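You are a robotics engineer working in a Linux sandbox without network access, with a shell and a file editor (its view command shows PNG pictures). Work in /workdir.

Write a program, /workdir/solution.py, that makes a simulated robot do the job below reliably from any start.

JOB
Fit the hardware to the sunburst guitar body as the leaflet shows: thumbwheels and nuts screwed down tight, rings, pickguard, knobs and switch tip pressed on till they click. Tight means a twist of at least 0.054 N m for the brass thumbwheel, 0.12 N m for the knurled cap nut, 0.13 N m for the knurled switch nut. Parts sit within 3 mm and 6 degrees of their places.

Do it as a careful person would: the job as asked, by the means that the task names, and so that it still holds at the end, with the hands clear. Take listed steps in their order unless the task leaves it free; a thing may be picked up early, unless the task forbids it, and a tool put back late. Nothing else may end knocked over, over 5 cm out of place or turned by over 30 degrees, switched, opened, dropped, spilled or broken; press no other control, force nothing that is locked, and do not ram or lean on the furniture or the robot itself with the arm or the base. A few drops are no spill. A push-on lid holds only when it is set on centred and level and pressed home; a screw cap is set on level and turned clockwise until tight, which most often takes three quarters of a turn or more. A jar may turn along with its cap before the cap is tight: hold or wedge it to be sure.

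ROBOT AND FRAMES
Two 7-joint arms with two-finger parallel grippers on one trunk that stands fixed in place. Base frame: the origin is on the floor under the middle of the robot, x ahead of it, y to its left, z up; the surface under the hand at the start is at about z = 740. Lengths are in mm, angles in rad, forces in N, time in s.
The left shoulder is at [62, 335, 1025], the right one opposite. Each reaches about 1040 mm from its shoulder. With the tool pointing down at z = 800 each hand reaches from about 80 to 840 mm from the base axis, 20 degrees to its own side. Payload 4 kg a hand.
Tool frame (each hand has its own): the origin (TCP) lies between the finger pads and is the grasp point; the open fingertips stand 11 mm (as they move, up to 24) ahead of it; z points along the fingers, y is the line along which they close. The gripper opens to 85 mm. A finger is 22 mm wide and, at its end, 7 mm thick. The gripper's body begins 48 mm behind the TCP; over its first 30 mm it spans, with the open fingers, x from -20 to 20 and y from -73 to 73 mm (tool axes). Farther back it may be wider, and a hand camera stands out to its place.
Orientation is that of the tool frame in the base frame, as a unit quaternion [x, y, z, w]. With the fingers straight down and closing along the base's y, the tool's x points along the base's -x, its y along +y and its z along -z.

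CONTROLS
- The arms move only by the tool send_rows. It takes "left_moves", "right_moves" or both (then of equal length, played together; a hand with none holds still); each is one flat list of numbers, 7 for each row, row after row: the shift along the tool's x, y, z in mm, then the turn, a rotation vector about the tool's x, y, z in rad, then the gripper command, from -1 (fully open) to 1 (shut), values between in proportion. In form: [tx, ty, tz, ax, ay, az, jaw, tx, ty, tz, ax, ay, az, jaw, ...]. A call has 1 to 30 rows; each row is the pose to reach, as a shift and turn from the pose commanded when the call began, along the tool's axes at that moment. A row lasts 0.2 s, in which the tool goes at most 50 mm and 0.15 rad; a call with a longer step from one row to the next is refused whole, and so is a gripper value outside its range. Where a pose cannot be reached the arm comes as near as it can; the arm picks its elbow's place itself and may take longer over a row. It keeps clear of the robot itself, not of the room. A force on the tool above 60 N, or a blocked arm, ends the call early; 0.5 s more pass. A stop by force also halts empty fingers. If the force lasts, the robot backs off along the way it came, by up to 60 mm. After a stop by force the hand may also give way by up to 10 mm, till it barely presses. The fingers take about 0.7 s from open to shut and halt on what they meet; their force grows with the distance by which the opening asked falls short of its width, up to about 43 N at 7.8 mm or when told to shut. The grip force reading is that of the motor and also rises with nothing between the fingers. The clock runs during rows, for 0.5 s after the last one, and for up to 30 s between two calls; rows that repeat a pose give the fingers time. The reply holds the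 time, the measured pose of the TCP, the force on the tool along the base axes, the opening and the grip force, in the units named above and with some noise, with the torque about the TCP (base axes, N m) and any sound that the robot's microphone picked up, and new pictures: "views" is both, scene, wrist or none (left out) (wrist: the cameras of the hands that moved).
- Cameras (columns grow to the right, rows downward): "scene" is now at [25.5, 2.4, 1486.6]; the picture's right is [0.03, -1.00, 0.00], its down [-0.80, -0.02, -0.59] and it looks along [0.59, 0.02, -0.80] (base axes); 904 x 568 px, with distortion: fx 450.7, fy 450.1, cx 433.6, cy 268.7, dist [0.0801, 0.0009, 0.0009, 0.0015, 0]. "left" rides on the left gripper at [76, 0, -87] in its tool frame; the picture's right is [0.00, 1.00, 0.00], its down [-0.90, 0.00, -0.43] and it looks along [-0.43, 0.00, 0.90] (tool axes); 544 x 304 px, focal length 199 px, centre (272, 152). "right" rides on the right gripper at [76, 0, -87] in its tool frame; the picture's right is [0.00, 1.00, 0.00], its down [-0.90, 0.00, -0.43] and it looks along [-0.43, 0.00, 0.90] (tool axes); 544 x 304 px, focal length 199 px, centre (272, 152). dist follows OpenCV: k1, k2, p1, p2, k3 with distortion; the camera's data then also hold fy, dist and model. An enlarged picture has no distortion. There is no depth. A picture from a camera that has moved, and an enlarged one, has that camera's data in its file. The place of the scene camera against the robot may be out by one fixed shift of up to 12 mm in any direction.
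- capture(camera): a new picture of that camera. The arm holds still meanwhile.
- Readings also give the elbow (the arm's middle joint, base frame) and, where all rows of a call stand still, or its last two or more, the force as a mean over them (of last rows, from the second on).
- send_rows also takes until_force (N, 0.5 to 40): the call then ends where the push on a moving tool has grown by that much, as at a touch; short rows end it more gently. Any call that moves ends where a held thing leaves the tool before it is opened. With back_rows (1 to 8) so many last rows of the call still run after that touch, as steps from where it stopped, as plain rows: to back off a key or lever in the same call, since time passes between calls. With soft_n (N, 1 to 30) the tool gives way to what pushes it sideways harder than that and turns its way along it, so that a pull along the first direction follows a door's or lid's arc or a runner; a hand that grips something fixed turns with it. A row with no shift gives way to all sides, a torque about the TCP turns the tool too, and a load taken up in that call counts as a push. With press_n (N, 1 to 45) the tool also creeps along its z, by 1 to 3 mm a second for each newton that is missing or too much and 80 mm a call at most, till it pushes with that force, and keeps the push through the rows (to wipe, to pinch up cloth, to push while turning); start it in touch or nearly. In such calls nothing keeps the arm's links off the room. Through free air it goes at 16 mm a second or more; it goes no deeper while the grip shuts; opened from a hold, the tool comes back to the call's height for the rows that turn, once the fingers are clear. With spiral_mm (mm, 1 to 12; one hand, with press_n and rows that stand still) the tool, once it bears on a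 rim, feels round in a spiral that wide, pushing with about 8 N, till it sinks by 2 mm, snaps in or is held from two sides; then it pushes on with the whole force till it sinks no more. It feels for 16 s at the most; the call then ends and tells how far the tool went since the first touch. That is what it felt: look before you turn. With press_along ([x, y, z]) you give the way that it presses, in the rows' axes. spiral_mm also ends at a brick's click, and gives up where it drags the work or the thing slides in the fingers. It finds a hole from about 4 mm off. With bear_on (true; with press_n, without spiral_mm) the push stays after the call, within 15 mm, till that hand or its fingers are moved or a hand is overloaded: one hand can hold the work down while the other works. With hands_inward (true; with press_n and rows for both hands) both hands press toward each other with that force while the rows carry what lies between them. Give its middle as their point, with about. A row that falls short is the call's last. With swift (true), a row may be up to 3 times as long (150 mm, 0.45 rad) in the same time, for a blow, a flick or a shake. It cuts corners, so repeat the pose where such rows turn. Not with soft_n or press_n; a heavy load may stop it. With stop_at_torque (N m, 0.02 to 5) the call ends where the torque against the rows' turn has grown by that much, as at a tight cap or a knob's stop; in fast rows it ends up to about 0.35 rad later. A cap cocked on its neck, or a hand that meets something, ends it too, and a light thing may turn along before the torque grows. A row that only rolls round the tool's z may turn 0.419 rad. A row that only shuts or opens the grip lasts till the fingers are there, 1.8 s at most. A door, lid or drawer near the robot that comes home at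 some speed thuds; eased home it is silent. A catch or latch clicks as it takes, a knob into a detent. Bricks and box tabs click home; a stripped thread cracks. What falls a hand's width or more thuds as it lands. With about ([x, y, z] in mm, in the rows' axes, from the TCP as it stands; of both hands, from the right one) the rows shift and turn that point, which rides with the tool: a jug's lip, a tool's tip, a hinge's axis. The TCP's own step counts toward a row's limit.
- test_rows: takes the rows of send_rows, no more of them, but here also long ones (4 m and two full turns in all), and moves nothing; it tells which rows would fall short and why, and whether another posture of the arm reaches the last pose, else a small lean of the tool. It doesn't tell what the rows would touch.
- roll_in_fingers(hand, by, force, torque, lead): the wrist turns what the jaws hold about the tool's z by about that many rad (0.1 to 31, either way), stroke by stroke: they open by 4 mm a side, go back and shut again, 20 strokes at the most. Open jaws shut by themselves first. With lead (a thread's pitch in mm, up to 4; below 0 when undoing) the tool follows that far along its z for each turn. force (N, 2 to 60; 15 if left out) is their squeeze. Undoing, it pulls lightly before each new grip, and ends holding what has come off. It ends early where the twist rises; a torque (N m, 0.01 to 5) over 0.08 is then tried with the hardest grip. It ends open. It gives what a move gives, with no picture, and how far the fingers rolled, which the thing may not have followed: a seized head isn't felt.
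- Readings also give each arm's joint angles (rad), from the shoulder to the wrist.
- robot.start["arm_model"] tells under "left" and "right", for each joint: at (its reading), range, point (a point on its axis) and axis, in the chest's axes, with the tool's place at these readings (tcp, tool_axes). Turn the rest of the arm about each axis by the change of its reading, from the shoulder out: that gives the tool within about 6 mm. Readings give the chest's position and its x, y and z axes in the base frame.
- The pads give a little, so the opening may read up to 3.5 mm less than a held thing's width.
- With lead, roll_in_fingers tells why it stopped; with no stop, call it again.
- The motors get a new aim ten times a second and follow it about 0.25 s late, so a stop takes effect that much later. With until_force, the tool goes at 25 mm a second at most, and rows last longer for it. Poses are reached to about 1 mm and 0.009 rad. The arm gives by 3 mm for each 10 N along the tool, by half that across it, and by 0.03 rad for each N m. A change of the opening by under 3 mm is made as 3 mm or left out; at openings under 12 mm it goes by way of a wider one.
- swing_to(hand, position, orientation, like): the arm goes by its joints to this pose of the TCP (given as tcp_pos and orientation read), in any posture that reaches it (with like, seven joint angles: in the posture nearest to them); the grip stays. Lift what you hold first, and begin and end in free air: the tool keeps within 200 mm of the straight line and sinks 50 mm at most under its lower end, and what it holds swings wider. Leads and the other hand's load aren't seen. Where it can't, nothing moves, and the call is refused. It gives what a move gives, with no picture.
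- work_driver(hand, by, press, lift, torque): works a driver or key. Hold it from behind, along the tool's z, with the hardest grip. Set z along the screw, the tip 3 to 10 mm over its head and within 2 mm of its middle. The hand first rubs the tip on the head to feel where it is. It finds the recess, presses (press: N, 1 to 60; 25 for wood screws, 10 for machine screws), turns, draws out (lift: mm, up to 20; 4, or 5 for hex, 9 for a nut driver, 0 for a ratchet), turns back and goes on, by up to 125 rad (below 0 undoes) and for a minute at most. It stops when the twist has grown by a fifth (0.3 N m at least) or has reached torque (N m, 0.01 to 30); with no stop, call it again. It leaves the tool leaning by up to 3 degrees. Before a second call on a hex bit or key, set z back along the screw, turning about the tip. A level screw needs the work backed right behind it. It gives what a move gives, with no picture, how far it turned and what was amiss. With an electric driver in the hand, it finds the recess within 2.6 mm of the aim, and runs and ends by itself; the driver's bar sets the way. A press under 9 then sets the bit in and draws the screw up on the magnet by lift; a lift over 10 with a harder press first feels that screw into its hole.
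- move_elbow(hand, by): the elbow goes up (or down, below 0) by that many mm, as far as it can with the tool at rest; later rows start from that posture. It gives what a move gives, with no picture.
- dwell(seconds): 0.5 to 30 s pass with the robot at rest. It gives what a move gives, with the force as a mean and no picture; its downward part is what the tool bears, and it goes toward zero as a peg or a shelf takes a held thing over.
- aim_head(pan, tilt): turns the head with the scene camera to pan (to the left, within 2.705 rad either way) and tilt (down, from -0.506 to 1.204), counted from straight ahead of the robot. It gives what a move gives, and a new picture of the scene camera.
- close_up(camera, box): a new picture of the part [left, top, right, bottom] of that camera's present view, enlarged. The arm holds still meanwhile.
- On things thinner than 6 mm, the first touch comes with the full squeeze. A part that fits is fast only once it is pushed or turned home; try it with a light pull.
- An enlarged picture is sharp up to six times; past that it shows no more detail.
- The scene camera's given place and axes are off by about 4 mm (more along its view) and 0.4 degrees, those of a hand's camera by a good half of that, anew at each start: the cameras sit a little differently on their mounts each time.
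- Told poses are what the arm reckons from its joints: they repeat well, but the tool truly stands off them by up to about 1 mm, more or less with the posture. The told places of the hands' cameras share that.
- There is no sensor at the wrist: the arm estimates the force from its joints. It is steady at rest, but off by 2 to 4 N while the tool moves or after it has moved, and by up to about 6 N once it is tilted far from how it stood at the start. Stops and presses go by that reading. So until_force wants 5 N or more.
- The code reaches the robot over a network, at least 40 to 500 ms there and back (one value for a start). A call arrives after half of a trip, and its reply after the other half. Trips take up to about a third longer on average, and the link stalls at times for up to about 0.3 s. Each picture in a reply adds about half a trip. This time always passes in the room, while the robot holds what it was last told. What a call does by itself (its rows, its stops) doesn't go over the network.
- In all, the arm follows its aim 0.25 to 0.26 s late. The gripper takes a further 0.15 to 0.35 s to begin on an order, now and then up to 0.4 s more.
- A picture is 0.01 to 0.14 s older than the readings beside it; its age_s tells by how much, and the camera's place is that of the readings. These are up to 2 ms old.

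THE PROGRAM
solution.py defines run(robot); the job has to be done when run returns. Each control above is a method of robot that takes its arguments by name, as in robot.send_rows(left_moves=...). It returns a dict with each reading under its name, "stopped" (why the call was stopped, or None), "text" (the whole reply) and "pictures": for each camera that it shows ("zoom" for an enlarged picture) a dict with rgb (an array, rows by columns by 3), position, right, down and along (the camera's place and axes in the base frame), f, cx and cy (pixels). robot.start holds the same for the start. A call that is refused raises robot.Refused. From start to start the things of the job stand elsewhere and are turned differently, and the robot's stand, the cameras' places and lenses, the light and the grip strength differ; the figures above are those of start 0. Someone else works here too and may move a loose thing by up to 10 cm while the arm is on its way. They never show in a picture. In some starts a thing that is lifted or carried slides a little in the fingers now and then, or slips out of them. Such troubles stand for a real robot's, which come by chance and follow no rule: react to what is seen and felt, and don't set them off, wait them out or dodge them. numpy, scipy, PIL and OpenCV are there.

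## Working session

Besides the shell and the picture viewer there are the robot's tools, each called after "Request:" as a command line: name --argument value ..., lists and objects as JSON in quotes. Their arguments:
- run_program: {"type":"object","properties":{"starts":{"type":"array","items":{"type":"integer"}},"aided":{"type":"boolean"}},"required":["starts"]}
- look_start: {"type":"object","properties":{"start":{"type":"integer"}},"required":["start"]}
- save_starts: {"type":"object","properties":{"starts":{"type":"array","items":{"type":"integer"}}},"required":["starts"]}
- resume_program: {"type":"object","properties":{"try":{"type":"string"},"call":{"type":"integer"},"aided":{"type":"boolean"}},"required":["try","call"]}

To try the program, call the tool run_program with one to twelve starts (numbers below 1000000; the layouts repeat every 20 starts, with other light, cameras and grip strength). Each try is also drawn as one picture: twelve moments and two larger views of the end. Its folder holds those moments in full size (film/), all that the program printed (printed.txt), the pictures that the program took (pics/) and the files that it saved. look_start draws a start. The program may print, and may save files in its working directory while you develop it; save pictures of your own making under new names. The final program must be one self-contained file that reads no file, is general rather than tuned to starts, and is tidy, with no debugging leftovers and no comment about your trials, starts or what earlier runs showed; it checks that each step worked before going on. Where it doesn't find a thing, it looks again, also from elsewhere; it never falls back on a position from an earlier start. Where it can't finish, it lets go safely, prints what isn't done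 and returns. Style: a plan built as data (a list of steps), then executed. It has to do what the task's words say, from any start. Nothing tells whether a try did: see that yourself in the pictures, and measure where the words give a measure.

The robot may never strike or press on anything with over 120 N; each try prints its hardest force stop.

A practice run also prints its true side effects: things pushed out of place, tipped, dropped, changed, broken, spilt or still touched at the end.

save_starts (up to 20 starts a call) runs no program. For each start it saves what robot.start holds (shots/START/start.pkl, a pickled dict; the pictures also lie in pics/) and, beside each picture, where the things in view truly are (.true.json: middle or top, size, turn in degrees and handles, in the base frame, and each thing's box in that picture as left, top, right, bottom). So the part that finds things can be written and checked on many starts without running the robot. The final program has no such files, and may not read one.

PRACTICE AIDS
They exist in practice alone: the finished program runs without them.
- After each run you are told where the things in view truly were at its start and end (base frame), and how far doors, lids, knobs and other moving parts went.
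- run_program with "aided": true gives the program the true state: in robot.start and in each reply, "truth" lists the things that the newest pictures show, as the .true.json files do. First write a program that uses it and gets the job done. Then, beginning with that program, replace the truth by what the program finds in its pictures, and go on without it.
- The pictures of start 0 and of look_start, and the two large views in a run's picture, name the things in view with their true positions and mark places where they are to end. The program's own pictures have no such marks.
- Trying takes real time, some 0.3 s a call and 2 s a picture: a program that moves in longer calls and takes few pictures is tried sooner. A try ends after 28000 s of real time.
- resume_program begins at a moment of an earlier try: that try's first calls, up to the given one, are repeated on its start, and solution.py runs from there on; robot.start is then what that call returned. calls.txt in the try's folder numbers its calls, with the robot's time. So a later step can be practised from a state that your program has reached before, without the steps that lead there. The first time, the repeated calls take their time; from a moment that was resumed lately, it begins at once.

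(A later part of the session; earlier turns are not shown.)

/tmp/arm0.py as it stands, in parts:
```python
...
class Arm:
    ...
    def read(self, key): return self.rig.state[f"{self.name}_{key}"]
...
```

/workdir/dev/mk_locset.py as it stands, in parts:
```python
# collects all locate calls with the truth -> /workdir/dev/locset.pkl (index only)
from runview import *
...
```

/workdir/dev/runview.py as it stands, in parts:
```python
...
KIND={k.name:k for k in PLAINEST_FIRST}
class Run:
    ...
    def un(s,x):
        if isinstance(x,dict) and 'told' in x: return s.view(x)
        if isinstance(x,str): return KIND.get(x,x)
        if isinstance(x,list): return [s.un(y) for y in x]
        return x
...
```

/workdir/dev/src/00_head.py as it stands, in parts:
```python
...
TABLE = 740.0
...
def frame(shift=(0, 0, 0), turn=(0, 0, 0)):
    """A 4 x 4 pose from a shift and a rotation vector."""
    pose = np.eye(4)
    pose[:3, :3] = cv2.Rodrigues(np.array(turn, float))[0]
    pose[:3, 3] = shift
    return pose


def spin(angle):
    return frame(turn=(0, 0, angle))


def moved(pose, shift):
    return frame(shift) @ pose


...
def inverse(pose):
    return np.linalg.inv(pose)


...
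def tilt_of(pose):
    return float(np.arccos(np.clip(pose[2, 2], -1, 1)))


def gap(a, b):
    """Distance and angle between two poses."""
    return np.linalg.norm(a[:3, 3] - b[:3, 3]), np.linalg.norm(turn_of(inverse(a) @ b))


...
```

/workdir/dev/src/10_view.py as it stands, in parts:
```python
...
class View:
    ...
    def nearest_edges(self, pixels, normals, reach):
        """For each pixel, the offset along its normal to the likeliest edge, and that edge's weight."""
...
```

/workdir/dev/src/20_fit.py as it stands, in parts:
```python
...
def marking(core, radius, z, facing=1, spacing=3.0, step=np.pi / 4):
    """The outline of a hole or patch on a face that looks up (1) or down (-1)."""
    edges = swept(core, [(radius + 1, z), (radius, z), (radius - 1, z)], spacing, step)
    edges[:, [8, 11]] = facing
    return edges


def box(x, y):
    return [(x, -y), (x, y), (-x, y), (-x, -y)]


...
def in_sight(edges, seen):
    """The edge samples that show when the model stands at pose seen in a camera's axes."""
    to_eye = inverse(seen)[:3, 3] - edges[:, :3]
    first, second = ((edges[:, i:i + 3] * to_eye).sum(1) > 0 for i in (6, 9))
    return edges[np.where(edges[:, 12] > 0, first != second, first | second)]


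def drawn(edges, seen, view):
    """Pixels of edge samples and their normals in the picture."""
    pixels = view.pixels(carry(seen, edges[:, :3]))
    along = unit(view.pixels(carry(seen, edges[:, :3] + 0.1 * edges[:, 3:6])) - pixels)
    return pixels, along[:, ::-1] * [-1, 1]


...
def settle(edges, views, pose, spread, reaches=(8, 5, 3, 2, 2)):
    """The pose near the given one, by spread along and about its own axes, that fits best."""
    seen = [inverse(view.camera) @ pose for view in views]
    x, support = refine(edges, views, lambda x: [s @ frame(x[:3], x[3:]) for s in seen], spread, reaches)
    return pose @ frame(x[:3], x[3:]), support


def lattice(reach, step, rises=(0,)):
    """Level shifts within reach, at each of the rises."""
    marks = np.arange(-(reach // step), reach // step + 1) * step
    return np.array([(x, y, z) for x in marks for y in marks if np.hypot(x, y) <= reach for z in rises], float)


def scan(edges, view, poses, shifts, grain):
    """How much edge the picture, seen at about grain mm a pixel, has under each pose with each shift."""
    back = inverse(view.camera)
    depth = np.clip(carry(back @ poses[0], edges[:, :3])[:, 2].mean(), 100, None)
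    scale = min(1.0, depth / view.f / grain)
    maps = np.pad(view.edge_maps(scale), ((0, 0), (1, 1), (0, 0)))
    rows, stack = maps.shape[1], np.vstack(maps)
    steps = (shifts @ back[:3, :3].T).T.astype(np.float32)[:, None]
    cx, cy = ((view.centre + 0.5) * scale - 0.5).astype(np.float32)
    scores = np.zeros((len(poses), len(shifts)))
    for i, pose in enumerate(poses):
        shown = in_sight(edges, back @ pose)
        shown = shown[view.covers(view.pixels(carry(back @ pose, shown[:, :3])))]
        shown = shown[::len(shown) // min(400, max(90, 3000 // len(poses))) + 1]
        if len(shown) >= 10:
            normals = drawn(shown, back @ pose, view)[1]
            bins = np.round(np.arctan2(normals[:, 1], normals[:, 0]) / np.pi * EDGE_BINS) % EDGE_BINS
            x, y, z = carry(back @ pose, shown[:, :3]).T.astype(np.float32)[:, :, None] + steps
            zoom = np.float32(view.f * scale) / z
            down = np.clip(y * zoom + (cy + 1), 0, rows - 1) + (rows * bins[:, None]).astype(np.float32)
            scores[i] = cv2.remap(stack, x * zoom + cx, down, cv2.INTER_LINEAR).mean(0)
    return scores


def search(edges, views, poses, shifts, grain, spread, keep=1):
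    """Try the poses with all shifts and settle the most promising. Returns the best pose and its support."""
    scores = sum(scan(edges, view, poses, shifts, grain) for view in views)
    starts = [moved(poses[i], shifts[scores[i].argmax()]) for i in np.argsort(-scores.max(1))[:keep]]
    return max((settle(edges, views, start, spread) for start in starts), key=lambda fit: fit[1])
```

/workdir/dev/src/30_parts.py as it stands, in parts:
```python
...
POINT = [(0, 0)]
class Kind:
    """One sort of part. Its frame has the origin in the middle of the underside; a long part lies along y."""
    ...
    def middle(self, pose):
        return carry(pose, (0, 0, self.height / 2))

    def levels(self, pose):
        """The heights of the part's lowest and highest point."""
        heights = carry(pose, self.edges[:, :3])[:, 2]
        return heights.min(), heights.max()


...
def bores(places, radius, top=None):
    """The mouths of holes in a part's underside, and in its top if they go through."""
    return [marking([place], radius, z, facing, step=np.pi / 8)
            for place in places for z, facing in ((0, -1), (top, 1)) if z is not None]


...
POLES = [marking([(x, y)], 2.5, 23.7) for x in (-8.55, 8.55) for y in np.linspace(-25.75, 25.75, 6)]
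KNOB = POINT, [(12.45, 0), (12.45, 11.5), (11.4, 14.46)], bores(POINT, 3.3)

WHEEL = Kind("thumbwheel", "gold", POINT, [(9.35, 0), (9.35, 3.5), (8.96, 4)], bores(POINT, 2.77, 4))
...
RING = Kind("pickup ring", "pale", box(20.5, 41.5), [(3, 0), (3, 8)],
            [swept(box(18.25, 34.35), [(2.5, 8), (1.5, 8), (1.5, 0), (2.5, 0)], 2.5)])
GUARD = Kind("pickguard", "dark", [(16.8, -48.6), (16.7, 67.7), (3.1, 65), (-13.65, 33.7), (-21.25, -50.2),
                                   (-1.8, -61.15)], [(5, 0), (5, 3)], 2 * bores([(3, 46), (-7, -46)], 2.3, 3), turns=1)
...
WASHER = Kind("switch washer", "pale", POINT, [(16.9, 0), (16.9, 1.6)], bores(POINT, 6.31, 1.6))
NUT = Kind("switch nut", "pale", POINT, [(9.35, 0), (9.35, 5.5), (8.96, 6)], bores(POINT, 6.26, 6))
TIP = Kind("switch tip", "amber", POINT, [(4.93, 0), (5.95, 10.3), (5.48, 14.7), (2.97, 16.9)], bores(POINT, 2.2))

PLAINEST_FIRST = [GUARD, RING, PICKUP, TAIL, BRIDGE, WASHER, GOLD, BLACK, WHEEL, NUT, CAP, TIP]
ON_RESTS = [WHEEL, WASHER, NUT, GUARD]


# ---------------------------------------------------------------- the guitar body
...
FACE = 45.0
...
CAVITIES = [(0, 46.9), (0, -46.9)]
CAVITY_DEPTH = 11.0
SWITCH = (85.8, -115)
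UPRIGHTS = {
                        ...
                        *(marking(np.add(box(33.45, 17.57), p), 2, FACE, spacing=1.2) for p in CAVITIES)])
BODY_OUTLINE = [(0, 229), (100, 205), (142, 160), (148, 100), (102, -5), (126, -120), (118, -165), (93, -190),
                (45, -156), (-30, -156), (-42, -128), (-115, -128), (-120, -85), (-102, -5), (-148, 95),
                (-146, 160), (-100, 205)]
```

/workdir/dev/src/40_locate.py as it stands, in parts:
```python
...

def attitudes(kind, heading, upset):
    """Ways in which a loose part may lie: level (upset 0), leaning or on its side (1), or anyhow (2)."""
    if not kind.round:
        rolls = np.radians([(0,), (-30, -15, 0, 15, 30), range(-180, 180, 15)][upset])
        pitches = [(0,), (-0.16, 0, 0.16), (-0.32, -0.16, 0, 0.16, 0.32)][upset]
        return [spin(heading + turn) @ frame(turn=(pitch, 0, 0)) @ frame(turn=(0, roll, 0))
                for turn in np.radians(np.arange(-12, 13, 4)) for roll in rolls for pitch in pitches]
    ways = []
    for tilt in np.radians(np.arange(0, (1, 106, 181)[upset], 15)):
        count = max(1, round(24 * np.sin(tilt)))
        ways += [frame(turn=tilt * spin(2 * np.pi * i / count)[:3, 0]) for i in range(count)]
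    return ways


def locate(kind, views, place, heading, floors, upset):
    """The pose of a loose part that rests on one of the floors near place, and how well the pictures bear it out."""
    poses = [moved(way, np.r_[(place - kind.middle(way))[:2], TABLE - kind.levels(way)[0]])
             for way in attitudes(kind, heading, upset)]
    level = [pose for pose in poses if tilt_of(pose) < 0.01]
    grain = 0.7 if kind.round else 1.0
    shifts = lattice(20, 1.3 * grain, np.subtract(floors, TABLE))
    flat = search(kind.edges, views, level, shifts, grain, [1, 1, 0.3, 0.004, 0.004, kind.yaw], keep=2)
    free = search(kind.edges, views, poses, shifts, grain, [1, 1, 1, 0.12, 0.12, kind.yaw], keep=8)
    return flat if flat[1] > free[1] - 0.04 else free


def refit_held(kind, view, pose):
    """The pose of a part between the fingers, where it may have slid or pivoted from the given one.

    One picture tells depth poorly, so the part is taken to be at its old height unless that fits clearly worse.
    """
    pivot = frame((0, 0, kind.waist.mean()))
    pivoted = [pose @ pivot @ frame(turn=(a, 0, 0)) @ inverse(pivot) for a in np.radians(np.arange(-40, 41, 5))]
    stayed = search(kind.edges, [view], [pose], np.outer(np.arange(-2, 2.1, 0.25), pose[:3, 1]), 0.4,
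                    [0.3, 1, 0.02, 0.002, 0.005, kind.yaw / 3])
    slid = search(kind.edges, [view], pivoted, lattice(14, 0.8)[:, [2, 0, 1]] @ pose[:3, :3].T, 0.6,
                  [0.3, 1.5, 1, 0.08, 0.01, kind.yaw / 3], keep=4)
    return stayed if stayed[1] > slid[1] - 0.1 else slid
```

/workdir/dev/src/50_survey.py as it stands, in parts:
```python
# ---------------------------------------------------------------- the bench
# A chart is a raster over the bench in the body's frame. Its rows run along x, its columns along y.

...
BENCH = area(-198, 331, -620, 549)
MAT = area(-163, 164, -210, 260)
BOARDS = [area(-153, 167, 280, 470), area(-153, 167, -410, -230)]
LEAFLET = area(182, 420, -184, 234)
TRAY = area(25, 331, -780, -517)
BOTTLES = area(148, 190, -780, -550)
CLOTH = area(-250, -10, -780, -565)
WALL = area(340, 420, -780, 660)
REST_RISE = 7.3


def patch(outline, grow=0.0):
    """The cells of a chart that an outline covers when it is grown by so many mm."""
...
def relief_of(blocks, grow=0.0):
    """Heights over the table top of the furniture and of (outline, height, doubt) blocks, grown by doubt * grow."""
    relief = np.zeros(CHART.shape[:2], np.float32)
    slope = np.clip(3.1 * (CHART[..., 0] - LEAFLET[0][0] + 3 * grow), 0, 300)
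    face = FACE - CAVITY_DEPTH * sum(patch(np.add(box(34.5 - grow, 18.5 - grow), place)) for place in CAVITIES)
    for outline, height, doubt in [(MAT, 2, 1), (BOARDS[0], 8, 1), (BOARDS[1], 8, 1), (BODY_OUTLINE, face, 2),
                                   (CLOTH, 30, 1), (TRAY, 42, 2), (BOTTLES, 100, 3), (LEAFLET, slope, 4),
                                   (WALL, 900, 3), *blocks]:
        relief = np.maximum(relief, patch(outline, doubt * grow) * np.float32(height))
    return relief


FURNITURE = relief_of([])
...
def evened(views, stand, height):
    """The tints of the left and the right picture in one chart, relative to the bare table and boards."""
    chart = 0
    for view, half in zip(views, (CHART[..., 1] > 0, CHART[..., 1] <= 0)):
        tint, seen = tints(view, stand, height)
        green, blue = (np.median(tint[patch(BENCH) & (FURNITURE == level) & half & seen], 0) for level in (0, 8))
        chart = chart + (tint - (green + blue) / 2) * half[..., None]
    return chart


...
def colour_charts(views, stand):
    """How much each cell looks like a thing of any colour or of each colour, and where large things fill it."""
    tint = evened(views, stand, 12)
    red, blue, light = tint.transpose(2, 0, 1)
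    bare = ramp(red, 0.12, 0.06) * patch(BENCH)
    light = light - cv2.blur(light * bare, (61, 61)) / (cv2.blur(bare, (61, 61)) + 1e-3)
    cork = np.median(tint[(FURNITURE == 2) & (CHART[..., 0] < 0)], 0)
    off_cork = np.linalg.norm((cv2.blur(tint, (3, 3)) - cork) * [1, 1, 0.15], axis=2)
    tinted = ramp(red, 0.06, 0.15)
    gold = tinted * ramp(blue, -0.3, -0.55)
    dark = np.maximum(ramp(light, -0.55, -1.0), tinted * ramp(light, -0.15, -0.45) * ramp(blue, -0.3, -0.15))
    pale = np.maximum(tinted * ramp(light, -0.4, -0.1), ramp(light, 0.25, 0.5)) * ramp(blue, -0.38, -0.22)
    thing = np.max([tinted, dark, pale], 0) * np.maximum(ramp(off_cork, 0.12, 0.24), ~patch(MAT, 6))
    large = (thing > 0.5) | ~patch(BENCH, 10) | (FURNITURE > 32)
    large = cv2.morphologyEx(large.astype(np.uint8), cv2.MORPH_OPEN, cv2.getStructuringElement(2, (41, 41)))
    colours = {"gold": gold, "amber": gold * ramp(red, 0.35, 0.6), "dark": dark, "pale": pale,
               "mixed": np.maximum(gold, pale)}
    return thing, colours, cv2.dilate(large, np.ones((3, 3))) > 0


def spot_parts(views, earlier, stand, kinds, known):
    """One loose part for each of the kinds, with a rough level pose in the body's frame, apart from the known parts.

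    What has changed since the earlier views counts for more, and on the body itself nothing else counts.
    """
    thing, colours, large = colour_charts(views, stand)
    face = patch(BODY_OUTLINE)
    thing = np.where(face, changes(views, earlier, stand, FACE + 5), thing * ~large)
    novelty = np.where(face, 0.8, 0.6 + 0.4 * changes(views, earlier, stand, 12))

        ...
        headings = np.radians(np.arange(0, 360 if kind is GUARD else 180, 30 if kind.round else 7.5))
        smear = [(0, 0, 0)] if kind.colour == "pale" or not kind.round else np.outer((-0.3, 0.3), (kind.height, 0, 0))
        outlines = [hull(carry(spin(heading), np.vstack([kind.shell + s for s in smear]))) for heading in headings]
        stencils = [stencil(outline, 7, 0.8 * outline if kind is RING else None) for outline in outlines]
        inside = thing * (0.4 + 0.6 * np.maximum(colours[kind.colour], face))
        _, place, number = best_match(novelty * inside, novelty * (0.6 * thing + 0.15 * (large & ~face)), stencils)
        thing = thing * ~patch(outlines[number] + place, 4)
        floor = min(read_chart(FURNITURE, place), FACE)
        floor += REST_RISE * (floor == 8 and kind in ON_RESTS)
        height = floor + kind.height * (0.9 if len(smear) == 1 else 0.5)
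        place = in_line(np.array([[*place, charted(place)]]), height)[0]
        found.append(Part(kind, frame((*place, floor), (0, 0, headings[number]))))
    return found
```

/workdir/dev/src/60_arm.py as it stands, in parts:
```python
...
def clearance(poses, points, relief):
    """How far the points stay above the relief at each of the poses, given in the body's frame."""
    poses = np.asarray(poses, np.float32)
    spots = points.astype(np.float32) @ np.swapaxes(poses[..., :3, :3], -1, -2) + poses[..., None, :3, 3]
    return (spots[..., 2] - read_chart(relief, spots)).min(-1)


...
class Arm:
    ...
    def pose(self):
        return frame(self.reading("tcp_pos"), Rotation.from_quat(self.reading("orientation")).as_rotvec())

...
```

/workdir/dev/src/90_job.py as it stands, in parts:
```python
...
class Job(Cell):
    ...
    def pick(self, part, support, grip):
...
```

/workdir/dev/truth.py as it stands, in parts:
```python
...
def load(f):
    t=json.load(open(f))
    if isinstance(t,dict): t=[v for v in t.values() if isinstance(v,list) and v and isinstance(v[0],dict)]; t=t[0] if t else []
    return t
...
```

```bash
cd /workdir/dev; cat > /tmp/ed.py <<'E'
import sys
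def edit(f,*pairs):
    p='/workdir/dev/src/'+f; s=open(p).read()
    for a,b in zip(pairs[::2],pairs[1::2]):
        assert s.count(a)==1,(f,s.count(a),a[:70]); s=s.replace(a,b)
    open(p,'w').write(s)
def between(f,a,b,new):
    p='/workdir/dev/src/'+f; s=open(p).read(); assert s.count(a)==1,(f,s.count(a),a); i=s.index(a); j=s.index(b,i+1) if b else len(s)
    open(p,'w').write(s[:i]+new+s[j:])
E
cp /tmp/ed.py /workdir/dev/ed.py; cat > /tmp/e1.py <<'E'
from ed import *
edit('00_head.py','''def gap(a, b):''','''def levelled(pose, height):
    """The pose stood level at a height."""
    return frame((*pose[:2, 3], height), (0, 0, np.arctan2(pose[1, 0], pose[0, 0])))


def gap(a, b):''')
edit('20_fit.py','''            scores[i] = cv2.remap(stack, x * zoom + cx, down, cv2.INTER_LINEAR).mean(0)
''','''            groups = np.float32(bins // 2 == np.arange(EDGE_BINS // 2)[:, None])
            sums = groups @ cv2.remap(stack, x * zoom + cx, down, cv2.INTER_LINEAR)
            scores[i] = (np.sqrt(sums).sum(0) / np.sqrt(groups.sum(1)).sum()) ** 2
''')
between('20_fit.py','def search(',None,'''def likely_fits(edges, views, poses, shifts, grain, spread, keep):
    """Try the poses with all shifts and settle the most promising. Returns their poses and supports."""
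    scores = sum(scan(edges, view, poses, shifts, grain) for view in views)
    starts = [moved(poses[i], shifts[scores[i].argmax()]) for i in np.argsort(-scores.max(1))[:keep]]
    return [settle(edges, views, start, spread) for start in starts]


def search(edges, views, poses, shifts, grain, spread, keep=1):
    return max(likely_fits(edges, views, poses, shifts, grain, spread, keep), key=lambda fit: fit[1])


def all_round_support(edges, views, pose):
    """The support of those edges that run in the least supported direction; a mere straight line has none."""
    angles, weakest = np.arange(6) * np.pi / 6, []
    for view in views:
        seen = inverse(view.camera) @ pose
        pixels, normals = drawn(in_sight(edges, seen), seen, view)
        offsets, weights = view.nearest_edges(pixels, normals, 2)
        shares = (normals @ [np.cos(angles), np.sin(angles)]) ** 6 + 1e-3
        weakest.append((weights * np.exp(-(offsets / 1.5) ** 2) @ shares / shares.sum(0)).min())
    return float(np.mean(weakest))
''')
between('30_parts.py','GUARD = Kind(','BLACK = ','''GUARD = Kind("pickguard", "dark", GUARD_CORE, [(5.5, 0), (5.5, 3)],
             [marking(GUARD_CORE, 4.2, 3, spacing=2.5), *2 * bores([(3, 46), (-7, -46)], 2.3, 3)], turns=1)
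''')
edit('30_parts.py','KNOB = POINT,','GUARD_CORE = [(16.8, -48.6), (16.7, 67.7), (3.1, 65), (-13.65, 33.7), (-21.25, -50.2), (-1.8, -61.15)]\nKNOB = POINT,',
'ON_RESTS = [WHEEL, WASHER, NUT, GUARD]\n','ON_RESTS = [WHEEL, WASHER, NUT, GUARD]\nREVERSIBLE = [WHEEL, WASHER, NUT, RING]\n',
'CAVITY_DEPTH = 11.0\n','NECK_POCKET = [(27.5, -170), (27.5, -90), (-27.5, -90), (-27.5, -170)]\nCAVITY_DEPTH = 11.0\n')
between('30_parts.py','BODY_OUTLINE = ',None,'''BODY_OUTLINE = [(0, 232), (36, 230), (69, 222), (103, 208), (131, 187), (145, 165), (151, 130), (149, 98), (138, 70),
                (117, 35), (104, 7), (101, -14), (105, -42), (121, -87), (130, -130), (125, -161), (112, -186),
                (96, -194), (81, -187), (61, -165), (41, -156), (27, -161), (-30, -161), (-36, -138), (-52, -129),
                (-94, -134), (-115, -128), (-122, -108), (-119, -77), (-106, -35), (-102, -7), (-108, 21), (-134, 63),
                (-150, 98), (-154, 130), (-146, 165), (-129, 189), (-99, 210), (-62, 224), (-30, 231)]
''')
between('40_locate.py','def attitudes(','def refit_held(','''def attitudes(kind, heading, upset):
    """Ways in which a loose part may lie: level (upset 0), leaning or on its side (1), or anyhow (2)."""
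    most = 90 if kind in REVERSIBLE else 180
    if not kind.round:
        rolls = np.radians([(0,), (-30, -15, 0, 15, 30), range(-most, most, 15)][upset])
        pitches = [(0,), (-0.16, 0, 0.16), (-0.32, -0.16, 0, 0.16, 0.32)][upset]
        ends = (0, np.pi) if upset == 2 and len(kind.turns) == 1 else (0,)
        return [spin(heading + turn + end) @ frame(turn=(pitch, 0, 0)) @ frame(turn=(0, roll, 0))
                for turn in np.radians(np.arange(-12, 13, 4)) for end in ends for roll in rolls for pitch in pitches]
    ways = []
    for tilt in np.radians(np.arange(0, min((0, 105, 180)[upset], most) + 1, 15)):
        count = max(1, round(24 * np.sin(tilt)))
        ways += [frame(turn=tilt * spin(2 * np.pi * i / count)[:3, 0]) for i in range(count)]
    return ways


def locate(kind, views, place, heading, floors, upset, possible):
    """The pose of a loose part that rests on one of the floors near place, and how well the pictures bear it out."""
    poses = [moved(way, np.r_[(place - kind.middle(way))[:2], TABLE - kind.levels(way)[0]])
             for way in attitudes(kind, heading, upset)]
    grain = 0.7 if kind.round else 1.0
    shifts = lattice(20, 1.3 * grain, np.subtract(floors, TABLE))

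    def best(starts, spread, keep):
        fits = likely_fits(kind.edges, views, starts, shifts, grain, spread, keep)
        return max(((pose, possible(pose) * all_round_support(kind.edges, views, pose)) for pose, _ in fits),
                   key=lambda fit: fit[1])

    flat = best([pose for pose in poses if tilt_of(pose) < 0.01], [1, 1, 0.3, 0.004, 0.004, kind.yaw], 2)
    free = best(poses, [1, 1, 1, 0.12, 0.12, kind.yaw], 10)
    return flat if flat[1] > free[1] - 0.06 else free


''')
edit('50_survey.py',"# A chart is a raster over the bench in the body's frame. Its rows run along x, its columns along y.",
"# The bench's frame is that of the body as it lies at first. A chart is a raster over it, with its rows along x.",
'REST_RISE = 7.3\n','ON_MAT, ON_BOARD, ON_REST = 3.0, 8.0, 15.3\n',
'''    face = FACE - CAVITY_DEPTH * sum(patch(np.add(box(34.5 - grow, 18.5 - grow), place)) for place in CAVITIES)
    for outline, height, doubt in [(MAT, 2, 1), (BOARDS[0], 8, 1), (BOARDS[1], 8, 1), (BODY_OUTLINE, face, 2),
                                   (CLOTH, 30, 1), (TRAY, 42, 2), (BOTTLES, 100, 3), (LEAFLET, slope, 4),
                                   (WALL, 900, 3), *blocks]:''',
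'''    hollows = [np.add(box(x - grow, y - grow), place) for x, y, place in HOLLOWS]
    face = FACE - CAVITY_DEPTH * sum(map(patch, hollows))
    for outline, height, doubt in [(MAT, ON_MAT, 1), *((board, ON_BOARD, 1) for board in BOARDS),
                                   (BODY_OUTLINE, face, 2), (CLOTH, 30, 1), (TRAY, 42, 2), (BOTTLES, 100, 3),
                                   (LEAFLET, slope, 4), (WALL, 900, 3), *blocks]:''',
'''        green, blue = (np.median(tint[patch(BENCH) & (FURNITURE == level) & half & seen], 0) for level in (0, 8))
''','''        green, blue = (np.median(tint[patch(BENCH) & (FURNITURE == z) & half & seen], 0) for z in (0, ON_BOARD))
''','(FURNITURE == 2)','(FURNITURE == ON_MAT)',
"with a rough level pose in the body's frame,","with a rough level pose on the bench,",
'''        floor += REST_RISE * (floor == 8 and kind in ON_RESTS)
''','''        floor = ON_REST if floor == ON_BOARD and kind in ON_RESTS else floor
''')
edit('30_parts.py','NECK_POCKET = [(27.5, -170), (27.5, -90), (-27.5, -90), (-27.5, -170)]\n','HOLLOWS = [*((34.5, 18.5, place) for place in CAVITIES), (27.5, 50, (0, -140))]  # with the neck pocket\n')
edit('60_arm.py',"given in the body's frame.","given in the bench's frame.")
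E
./r.sh /tmp/e1.py; cat > t_loc.py <<'E'
# re-runs locate on saved views; usage t_loc.py part nparts [kind]
from runview import *
import time
S=pickle.load(open('locset.pkl','rb')); part,n=int(sys.argv[1]),int(sys.argv[2])
rng=np.random.default_rng(0); pick=[]
for k in KIND:
    for ok in (True,False):
        L=[o for o in S if o['kind']==k and o['ok']==ok]; L.sort(key=lambda o:o['s'][1]*(1 if ok else -1))
        u={}; 
        for o in L: u.setdefault((o['run'],o['truth'] and tuple(o['truth']['centre']),round(o['tilt']/10) if k=='switch tip' else 0),o)
        pick+=list(u.values())[:9 if ok else 6]
pick+=[o for o in S if o['run']=='019_start1' and o['n'] in (776,834)]
for o in pick[part::n]:
    R=Run(o['run']); f=R.fits[o['i']]; a=R.un(f[2]); K=a[0]; t0=time.time()
    p,s=locate(*a[:5],min(a[5],1),lambda p:True); t=o['truth']
    e=np.linalg.norm(K.middle(p)-t['centre']) if t else -1
    print('%-13s %d %s %4d old %.2f err %4.1f t%3.0f | new %.2f err %4.1f t%3.0f true t%s %.0fs'%(K.name,o['ok'],o['run'].replace('_start','/'),o['n'],o['s'][1],o['err'] or -1,o['tilt'],s,e,np.degrees(tilt_of(p)),t and t['tilt'],time.time()-t0),flush=True)
E
(./r.sh t_loc.py 0 2 > /tmp/l0.txt 2>&1 &) ; ./r.sh t_loc.py 1 2 > /tmp/l1.txt 2>&1; sleep 20; cat /tmp/l0.txt /tmp/l1.txt | sort > /tmp/l.txt; wc -l /tmp/l.txt; python3 - <<'E'
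import re
for l in open('/tmp/l.txt'):
    m=re.search(r' ([01]) \S+ +\d+ old (\S+) err +(\S+) t *(\d+) \| new (\S+) err +(\S+) t *(\d+) true t(\S+)',l)
    if not m: print(l.rstrip()); continue
    ok,s0,e0,t0,s,e,t,tt=m.groups(); s=float(s)
    if (ok=='1' and (s<0.42 or float(e)>2.5 or (tt!='None' and abs(int(t)-int(tt))>4))) or (ok=='0' and s>0.3): print(l.rstrip())
E
```

```text
122 /tmp/l.txt
bridge        1 019/3  181 old 0.68 err  0.8 t  9 | new 0.68 err  0.8 t  9 true t0 1s
cap nut       0 016/0  331 old 0.33 err -1.0 t  2 | new 0.31 err -1.0 t  0 true tNone 2s
cap nut       1 014/12   51 old 0.45 err  1.4 t  3 | new 0.41 err  1.6 t  0 true t0 0s
cap nut       1 014/12   94 old 0.35 err  0.6 t  0 | new 0.35 err  0.6 t  0 true t0 3s
cap nut       1 019/1  213 old 0.38 err  1.0 t  0 | new 0.38 err  1.0 t  0 true t0 3s
cap nut       1 019/11  278 old 0.41 err  0.9 t  3 | new 0.41 err  0.9 t  3 true t0 1s
cap nut       1 019/8  276 old 0.43 err  1.0 t  3 | new 0.40 err  0.6 t  0 true t0 2s
pickguard     0 019/18  602 old 0.78 err  4.1 t 26 | new 0.81 err  4.0 t 26 true t24 2s
pickguard     0 019/2  576 old 0.79 err  4.1 t 19 | new 0.79 err  3.7 t 16 true t15 2s
pickguard     0 019/3  543 old 0.76 err  4.1 t 16 | new 0.79 err  3.8 t 11 true t11 2s
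pickguard     0 019/3  592 old 0.77 err  4.2 t  7 | new 0.78 err  4.4 t  0 true t0 2s
pickguard     0 019/6  522 old 0.79 err  4.1 t  0 | new 0.81 err  3.5 t  0 true t0 2s
pickguard     0 019/6  557 old 0.78 err  4.1 t 16 | new 0.80 err  3.8 t 12 true t10 2s
pickguard     1 019/11  492 old 0.67 err  3.3 t  6 | new 0.73 err  3.6 t  1 true t0 1s
pickguard     1 019/11  527 old 0.59 err  3.0 t  0 | new 0.69 err  3.7 t 15 true t14 2s
pickguard     1 019/11  613 old 0.61 err  3.9 t 18 | new 0.65 err  3.3 t 13 true t11 2s
pickguard     1 019/13  487 old 0.62 err  3.9 t  0 | new 0.62 err  4.1 t  0 true t0 1s
pickguard     1 019/17  585 old 0.68 err  3.9 t  0 | new 0.74 err  3.3 t  0 true t0 2s
pickguard     1 019/17  625 old 0.72 err  3.0 t  0 | new 0.75 err  3.5 t  0 true t0 2s
pickguard     1 019/18  511 old 0.57 err  2.4 t  0 | new 0.63 err  2.8 t  0 true t0 2s
pickguard     1 019/3  557 old 0.71 err  3.8 t 16 | new 0.79 err  3.6 t 11 true t11 1s
pickguard     1 020/3   26 old 0.71 err  3.9 t  0 | new 0.77 err  3.5 t  0 true t0 1s
pickup        1 019/15  407 old 0.25 err  1.6 t 11 | new 0.20 err  3.5 t  0 true t169 1s
switch tip    0 019/1  776 old 0.21 err -1.0 t 87 | new 0.49 err -1.0 t 87 true tNone 2s
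switch tip    0 019/1  834 old 0.20 err -1.0 t 84 | new 0.41 err -1.0 t 82 true tNone 2s
switch tip    0 019/19  831 old 0.48 err -1.0 t 12 | new 0.53 err -1.0 t 14 true tNone 5s
switch tip    0 019/19  917 old 0.51 err -1.0 t 22 | new 0.51 err -1.0 t 22 true tNone 5s
switch tip    0 019/19  999 old 0.45 err -1.0 t  3 | new 0.46 err -1.0 t 17 true tNone 6s
switch tip    0 019/3  962 old 0.47 err -1.0 t 14 | new 0.47 err -1.0 t 14 true tNone 5s
switch tip    0 019/3 1073 old 0.49 err -1.0 t 24 | new 0.44 err -1.0 t  0 true tNone 5s
switch tip    0 019/3 1101 old 0.43 err -1.0 t 36 | new 0.39 err -1.0 t  0 true tNone 5s
switch tip    1 014/9  204 old 0.35 err -1.0 t 82 | new 0.35 err -1.0 t 92 true tNone 2s
switch tip    1 019/3  980 old 0.46 err -1.0 t123 | new 0.35 err -1.0 t  0 true tNone 11s
switch washer 1 019/19  705 old 0.70 err  0.5 t 29 | new 0.70 err  0.3 t 26 true t31 1s
switch washer 1 019/5  739 old 0.21 err  3.1 t 90 | new 0.39 err  2.0 t 91 true t82 1s
thumbwheel    1 019/6   86 old 0.58 err  1.6 t  3 | new 0.58 err  2.3 t  5 true t0 1s
```

```bash
cd /workdir/dev; wc -l src/*.py; cat src/00_head.py src/10_view.py src/20_fit.py
```

```text
   78 src/00_head.py
   68 src/10_view.py
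  176 src/20_fit.py
  106 src/30_parts.py
   73 src/40_locate.py
  170 src/50_survey.py
  218 src/60_arm.py
  110 src/70_grasp.py
  136 src/80_cell.py
  356 src/90_job.py
 1491 total
import re
from collections import Counter, namedtuple
from functools import lru_cache
from itertools import product

import cv2
import numpy as np
from scipy.optimize import least_squares
from scipy.spatial.transform import Rotation

UP = np.array([0.0, 0.0, 1.0])
TABLE = 740.0


# ---------------------------------------------------------------- geometry

def unit(v):
    v = np.asarray(v, float)
    return v / (np.linalg.norm(v, axis=-1, keepdims=True) + 1e-12)


def dot(a, b):
    return (a * b).sum(-1)


def square(v, axis):
    """The direction nearest to v that is square to the axis."""
    return unit(v - axis * dot(v, axis)[..., None])


def frame(shift=(0, 0, 0), turn=(0, 0, 0)):
    """A 4 x 4 pose from a shift and a rotation vector."""
    pose = np.eye(4)
    pose[:3, :3] = cv2.Rodrigues(np.array(turn, float))[0]
    pose[:3, 3] = shift
    return pose


def spin(angle):
    return frame(turn=(0, 0, angle))


def moved(pose, shift):
    return frame(shift) @ pose


def carry(pose, points):
    return np.asarray(points, float) @ pose[:3, :3].T + pose[:3, 3]


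def inverse(pose):
    return np.linalg.inv(pose)


def turn_of(pose):
    return Rotation.from_matrix(pose[:3, :3]).as_rotvec()


def tilt_of(pose):
    return float(np.arccos(np.clip(pose[2, 2], -1, 1)))


def levelled(pose, height):
    """The pose stood level at a height."""
    return frame((*pose[:2, 3], height), (0, 0, np.arctan2(pose[1, 0], pose[0, 0])))


def gap(a, b):
    """Distance and angle between two poses."""
    return np.linalg.norm(a[:3, 3] - b[:3, 3]), np.linalg.norm(turn_of(inverse(a) @ b))


def hull(points):
    """The convex outline of points as seen from above."""
    return cv2.convexHull(points[:, :2].astype(np.float32))[:, 0]


POINT_DOWN = frame(turn=(np.pi, 0, 0))


# ---------------------------------------------------------------- pictures

CAMERA_AT = (76.0, 0.0, -87.0)
EDGE_BINS = 8


class View:
    """A picture with its camera; tool and mount refine the place of a hand camera."""

    def __init__(self, picture, tool=None, mount=np.eye(4)):
        self.rgb = picture["rgb"]
        self.f = picture["f"]
        self.centre = np.array([picture["cx"], picture["cy"]]) - 0.5
        axes = np.array([picture[k] for k in ("right", "down", "along")]).T
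        origin = picture["position"] if tool is None else carry(tool, CAMERA_AT)
        self.told = frame(origin, Rotation.from_matrix(axes).as_rotvec())
        self.camera = self.told @ mount
        self.smooth = cv2.GaussianBlur(20 * np.sqrt(self.rgb.astype(np.float32) + 8), (0, 0), 0.8)

    def pixels(self, seen):
        """Pixels of points that are given in the camera's axes."""
        return seen[..., :2] / np.maximum(seen[..., 2:], 1.0) * self.f + self.centre

    def project(self, points):
        return self.pixels(carry(inverse(self.camera), points))

    def box_round(self, seen, margin):
        """The part of the picture that holds points, given in the camera's axes, with a margin in mm."""
        size = np.array(self.rgb.shape[1::-1])
        corners = np.vstack([self.pixels(seen + (k * margin, k * margin, 0)) for k in (-1, 1)])
        low, high = np.clip([corners.min(0), corners.max(0)], 0, size)
        half = np.maximum(high - low, size / 6) / 2
        middle = np.clip((low + high) / 2, half, size - half)
        return [int(round(v)) for v in (*(middle - half), *(middle + half))]

    def covers(self, pixels, margin=3):
        return ((pixels > margin) & (pixels < np.array(self.rgb.shape[1::-1]) - 1 - margin)).all(-1)

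    def sample(self, image, pixels):
        return cv2.remap(image, pixels.astype(np.float32), None, cv2.INTER_LINEAR, borderMode=cv2.BORDER_REPLICATE)

    def nearest_edges(self, pixels, normals, reach):
        """For each pixel, the offset along its normal to the likeliest edge, and that edge's weight."""
        offsets = np.arange(-reach - 1, reach + 1.01, 0.5)
        line = pixels[:, None] + offsets[:, None] * normals[:, None]
        along = normals[:, None, ::-1] * [1, -1]
        colours = sum(self.sample(self.smooth, line + k * along) for k in (-1.5, 0, 1.5)) / 3
        slope = np.linalg.norm(colours[:, 2:] - colours[:, :-2], axis=2)
        before, here, after = slope[:, :-2], slope[:, 1:-1], slope[:, 2:]
        peaks = here * (here >= before) * (here > after)
        offsets = offsets[2:-2]
        best = np.arange(len(pixels)), (np.sqrt(peaks) * np.exp(-(offsets / reach) ** 2)).argmax(1)
        bend = np.minimum(before[best] - 2 * here[best] + after[best], -1e-6)
        offset = offsets[best[1]] + np.clip(0.25 * (before[best] - after[best]) / bend, -0.5, 0.5)
        return offset, peaks[best] ** 2 / (peaks[best] ** 2 + 25) * self.covers(pixels)

    def edge_maps(self, scale):
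        """Edge strength of the shrunk picture, one map for each direction of the normal."""
        small = cv2.resize(self.smooth, None, fx=scale, fy=scale, interpolation=cv2.INTER_AREA)
        gx, gy = (cv2.Sobel(small, cv2.CV_32F, dx, 1 - dx) / 8 for dx in (1, 0))
        total = np.sqrt((gx ** 2 + gy ** 2).sum(2)) + 1e-3
        maps = []
        for angle in np.arange(EDGE_BINS) * np.pi / EDGE_BINS:
            slope = np.linalg.norm(gx * np.cos(angle) + gy * np.sin(angle), axis=2)
            maps.append(cv2.GaussianBlur((slope / total) ** 6 * slope / (slope + 6), (0, 0), 1.0))
        return np.array(maps, np.float32)


# ---------------------------------------------------------------- edge models
# A model is an array of edge samples: point, tangent, the normals of the two faces
# that meet there, and a flag for a mere limb of a round face.

def rim(core, spacing, step):
    """Feet on a convex core outline with their outward normals, and which of them lie on a bend."""
    core = np.array(core, float)
    if len(core) == 1:
        angles = np.arange(0, 2 * np.pi - 1e-6, step / 2)
        return np.repeat(core, len(angles), 0), angles, np.full(len(angles), step / 2)
    samples = []
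    for a, b, c in zip(core, np.roll(core, -1, 0), np.roll(core, -2, 0)):
        out, onward = (np.arctan2(-v[0], v[1]) for v in (b - a, c - b))
        count = max(1, round(np.linalg.norm(b - a) / spacing))
        samples += [(*(a + (b - a) * (i + 0.5) / count), out, 0) for i in range(count)]
        bend = (onward - out) % (2 * np.pi)
        count = max(1, round(bend / step / 2))
        samples += [(*b, out + bend * (i + 0.5) / count, bend / count) for i in range(count)]
    samples = np.array(samples)
    return samples[:, :2], samples[:, 2], samples[:, 3]


def swept(core, profile, spacing=3.0, step=np.pi / 12):
    """Edges of the solid whose section at each (radius, height) is the core grown by that radius.

    The profile runs with the solid on its left; its first and last points only give the end faces.
    """
    feet, angles, bends = rim(core, spacing, step)
    profile = np.array(profile, float)
    runs = unit(np.diff(profile, axis=0))

    def lifted(r, z, turn=0.0):
        return np.c_[r * np.cos(angles + turn), r * np.sin(angles + turn), np.full(len(angles), z)]

    base, edges = np.c_[feet, np.zeros(len(feet))], []
    for i in range(1, len(profile) - 1):
        faces = [lifted(dz, -dr) for dr, dz in runs[i - 1:i + 1]]
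        edges.append(np.c_[base + lifted(*profile[i]), lifted(1, 0, np.pi / 2), faces[0], faces[1], 0 * angles])
        if i < len(profile) - 2:
            (dr, dz), count = runs[i], int(np.linalg.norm(profile[i + 1] - profile[i]) / spacing * 2)
            for k in (np.arange(count) + 0.5) / max(count, 1):
                point = base + lifted(*(profile[i] + k * (profile[i + 1] - profile[i])))
                sides = [lifted(dz, -dr, turn) for turn in (-bends / 2, bends / 2)]
                edges.append(np.c_[point, lifted(dr, dz), sides[0], sides[1], 1 + 0 * angles][bends > 0])
    return np.vstack(edges)


def marking(core, radius, z, facing=1, spacing=3.0, step=np.pi / 4):
    """The outline of a hole or patch on a face that looks up (1) or down (-1)."""
    edges = swept(core, [(radius + 1, z), (radius, z), (radius - 1, z)], spacing, step)
    edges[:, [8, 11]] = facing
    return edges


def box(x, y):
    return [(x, -y), (x, y), (-x, y), (-x, -y)]


def posed_edges(edges, pose):
    vectors = edges[:, 3:12].reshape(-1, 3) @ pose[:3, :3].T
    return np.c_[carry(pose, edges[:, :3]), vectors.reshape(-1, 9), edges[:, 12]]


def in_sight(edges, seen):
    """The edge samples that show when the model stands at pose seen in a camera's axes."""
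    to_eye = inverse(seen)[:3, 3] - edges[:, :3]
    first, second = ((edges[:, i:i + 3] * to_eye).sum(1) > 0 for i in (6, 9))
    return edges[np.where(edges[:, 12] > 0, first != second, first | second)]


def drawn(edges, seen, view):
    """Pixels of edge samples and their normals in the picture."""
    pixels = view.pixels(carry(seen, edges[:, :3]))
    along = unit(view.pixels(carry(seen, edges[:, :3] + 0.1 * edges[:, 3:6])) - pixels)
    return pixels, along[:, ::-1] * [-1, 1]


# ---------------------------------------------------------------- fitting models to pictures

def refine(edges, views, stand, spread, reaches=(8, 5, 3, 2, 2)):
    """Fit the numbers x that lay the model on the pictures' edges.

    stand(x) gives the model's pose in each view's camera axes; x is expected within spread of zero.
    Returns x and the share of the model's edges that the pictures bear out.
    """
    spread = np.array(spread, float)
    x = np.zeros(len(spread))
    for reach in reaches:
        found = []
        for view, seen in zip(views, stand(x)):
            shown = in_sight(edges, seen)
            pixels, normals = drawn(shown, seen, view)
            inside = view.covers(pixels)
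            if inside.sum() < 10:
                return x, 0.0
            pixels, normals = pixels[inside], normals[inside]
            offsets, weights = view.nearest_edges(pixels, normals, reach)
            found.append((shown[inside, :3], pixels + offsets[:, None] * normals, normals, weights))

        def misses(at):
            return np.concatenate([((view.pixels(carry(seen, points)) - goals) * across).sum(1)
                                   for view, seen, (points, goals, across, _) in zip(views, stand(at), found)])

        weights, miss = np.concatenate([f[3] for f in found]), misses(x)
        slopes = np.array([misses(x + 1e-3 * change) - miss for change in np.diag(spread)]).T * 1e3
        step = np.zeros(len(x))
        for _ in range(5):
            trust = weights / (1 + ((miss + slopes @ step) / max(0.6, reach / 4)) ** 2)
            normal = slopes.T @ (slopes * trust[:, None]) + 4 * np.eye(len(x))
            step = np.linalg.solve(normal, -slopes.T @ (trust * miss) - 4 * x / spread)
        x = x + step * spread
    return x, float(np.mean(weights * np.exp(-((miss + slopes @ step) / 1.5) ** 2)))


def settle(edges, views, pose, spread, reaches=(8, 5, 3, 2, 2)):
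    """The pose near the given one, by spread along and about its own axes, that fits best."""
    seen = [inverse(view.camera) @ pose for view in views]
    x, support = refine(edges, views, lambda x: [s @ frame(x[:3], x[3:]) for s in seen], spread, reaches)
    return pose @ frame(x[:3], x[3:]), support


def lattice(reach, step, rises=(0,)):
    """Level shifts within reach, at each of the rises."""
    marks = np.arange(-(reach // step), reach // step + 1) * step
    return np.array([(x, y, z) for x in marks for y in marks if np.hypot(x, y) <= reach for z in rises], float)


def scan(edges, view, poses, shifts, grain):
    """How much edge the picture, seen at about grain mm a pixel, has under each pose with each shift."""
    back = inverse(view.camera)
    depth = np.clip(carry(back @ poses[0], edges[:, :3])[:, 2].mean(), 100, None)
    scale = min(1.0, depth / view.f / grain)
    maps = np.pad(view.edge_maps(scale), ((0, 0), (1, 1), (0, 0)))
    rows, stack = maps.shape[1], np.vstack(maps)
    steps = (shifts @ back[:3, :3].T).T.astype(np.float32)[:, None]
    cx, cy = ((view.centre + 0.5) * scale - 0.5).astype(np.float32)
    scores = np.zeros((len(poses), len(shifts)))
    for i, pose in enumerate(poses):
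        shown = in_sight(edges, back @ pose)
        shown = shown[view.covers(view.pixels(carry(back @ pose, shown[:, :3])))]
        shown = shown[::len(shown) // min(400, max(90, 3000 // len(poses))) + 1]
        if len(shown) >= 10:
            normals = drawn(shown, back @ pose, view)[1]
            bins = np.round(np.arctan2(normals[:, 1], normals[:, 0]) / np.pi * EDGE_BINS) % EDGE_BINS
            x, y, z = carry(back @ pose, shown[:, :3]).T.astype(np.float32)[:, :, None] + steps
            zoom = np.float32(view.f * scale) / z
            down = np.clip(y * zoom + (cy + 1), 0, rows - 1) + (rows * bins[:, None]).astype(np.float32)
            groups = np.float32(bins // 2 == np.arange(EDGE_BINS // 2)[:, None])
            sums = groups @ cv2.remap(stack, x * zoom + cx, down, cv2.INTER_LINEAR)
            scores[i] = (np.sqrt(sums).sum(0) / np.sqrt(groups.sum(1)).sum()) ** 2
    return scores


def likely_fits(edges, views, poses, shifts, grain, spread, keep):
    """Try the poses with all shifts and settle the most promising. Returns their poses and supports."""
    scores = sum(scan(edges, view, poses, shifts, grain) for view in views)
    starts = [moved(poses[i], shifts[scores[i].argmax()]) for i in np.argsort(-scores.max(1))[:keep]]
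    return [settle(edges, views, start, spread) for start in starts]


def search(edges, views, poses, shifts, grain, spread, keep=1):
    return max(likely_fits(edges, views, poses, shifts, grain, spread, keep), key=lambda fit: fit[1])


def all_round_support(edges, views, pose):
    """The support of those edges that run in the least supported direction; a mere straight line has none."""
    angles, weakest = np.arange(6) * np.pi / 6, []
    for view in views:
        seen = inverse(view.camera) @ pose
        pixels, normals = drawn(in_sight(edges, seen), seen, view)
        offsets, weights = view.nearest_edges(pixels, normals, 2)
        shares = (normals @ [np.cos(angles), np.sin(angles)]) ** 6 + 1e-3
        weakest.append((weights * np.exp(-(offsets / 1.5) ** 2) @ shares / shares.sum(0)).min())
    return float(np.mean(weakest))
```

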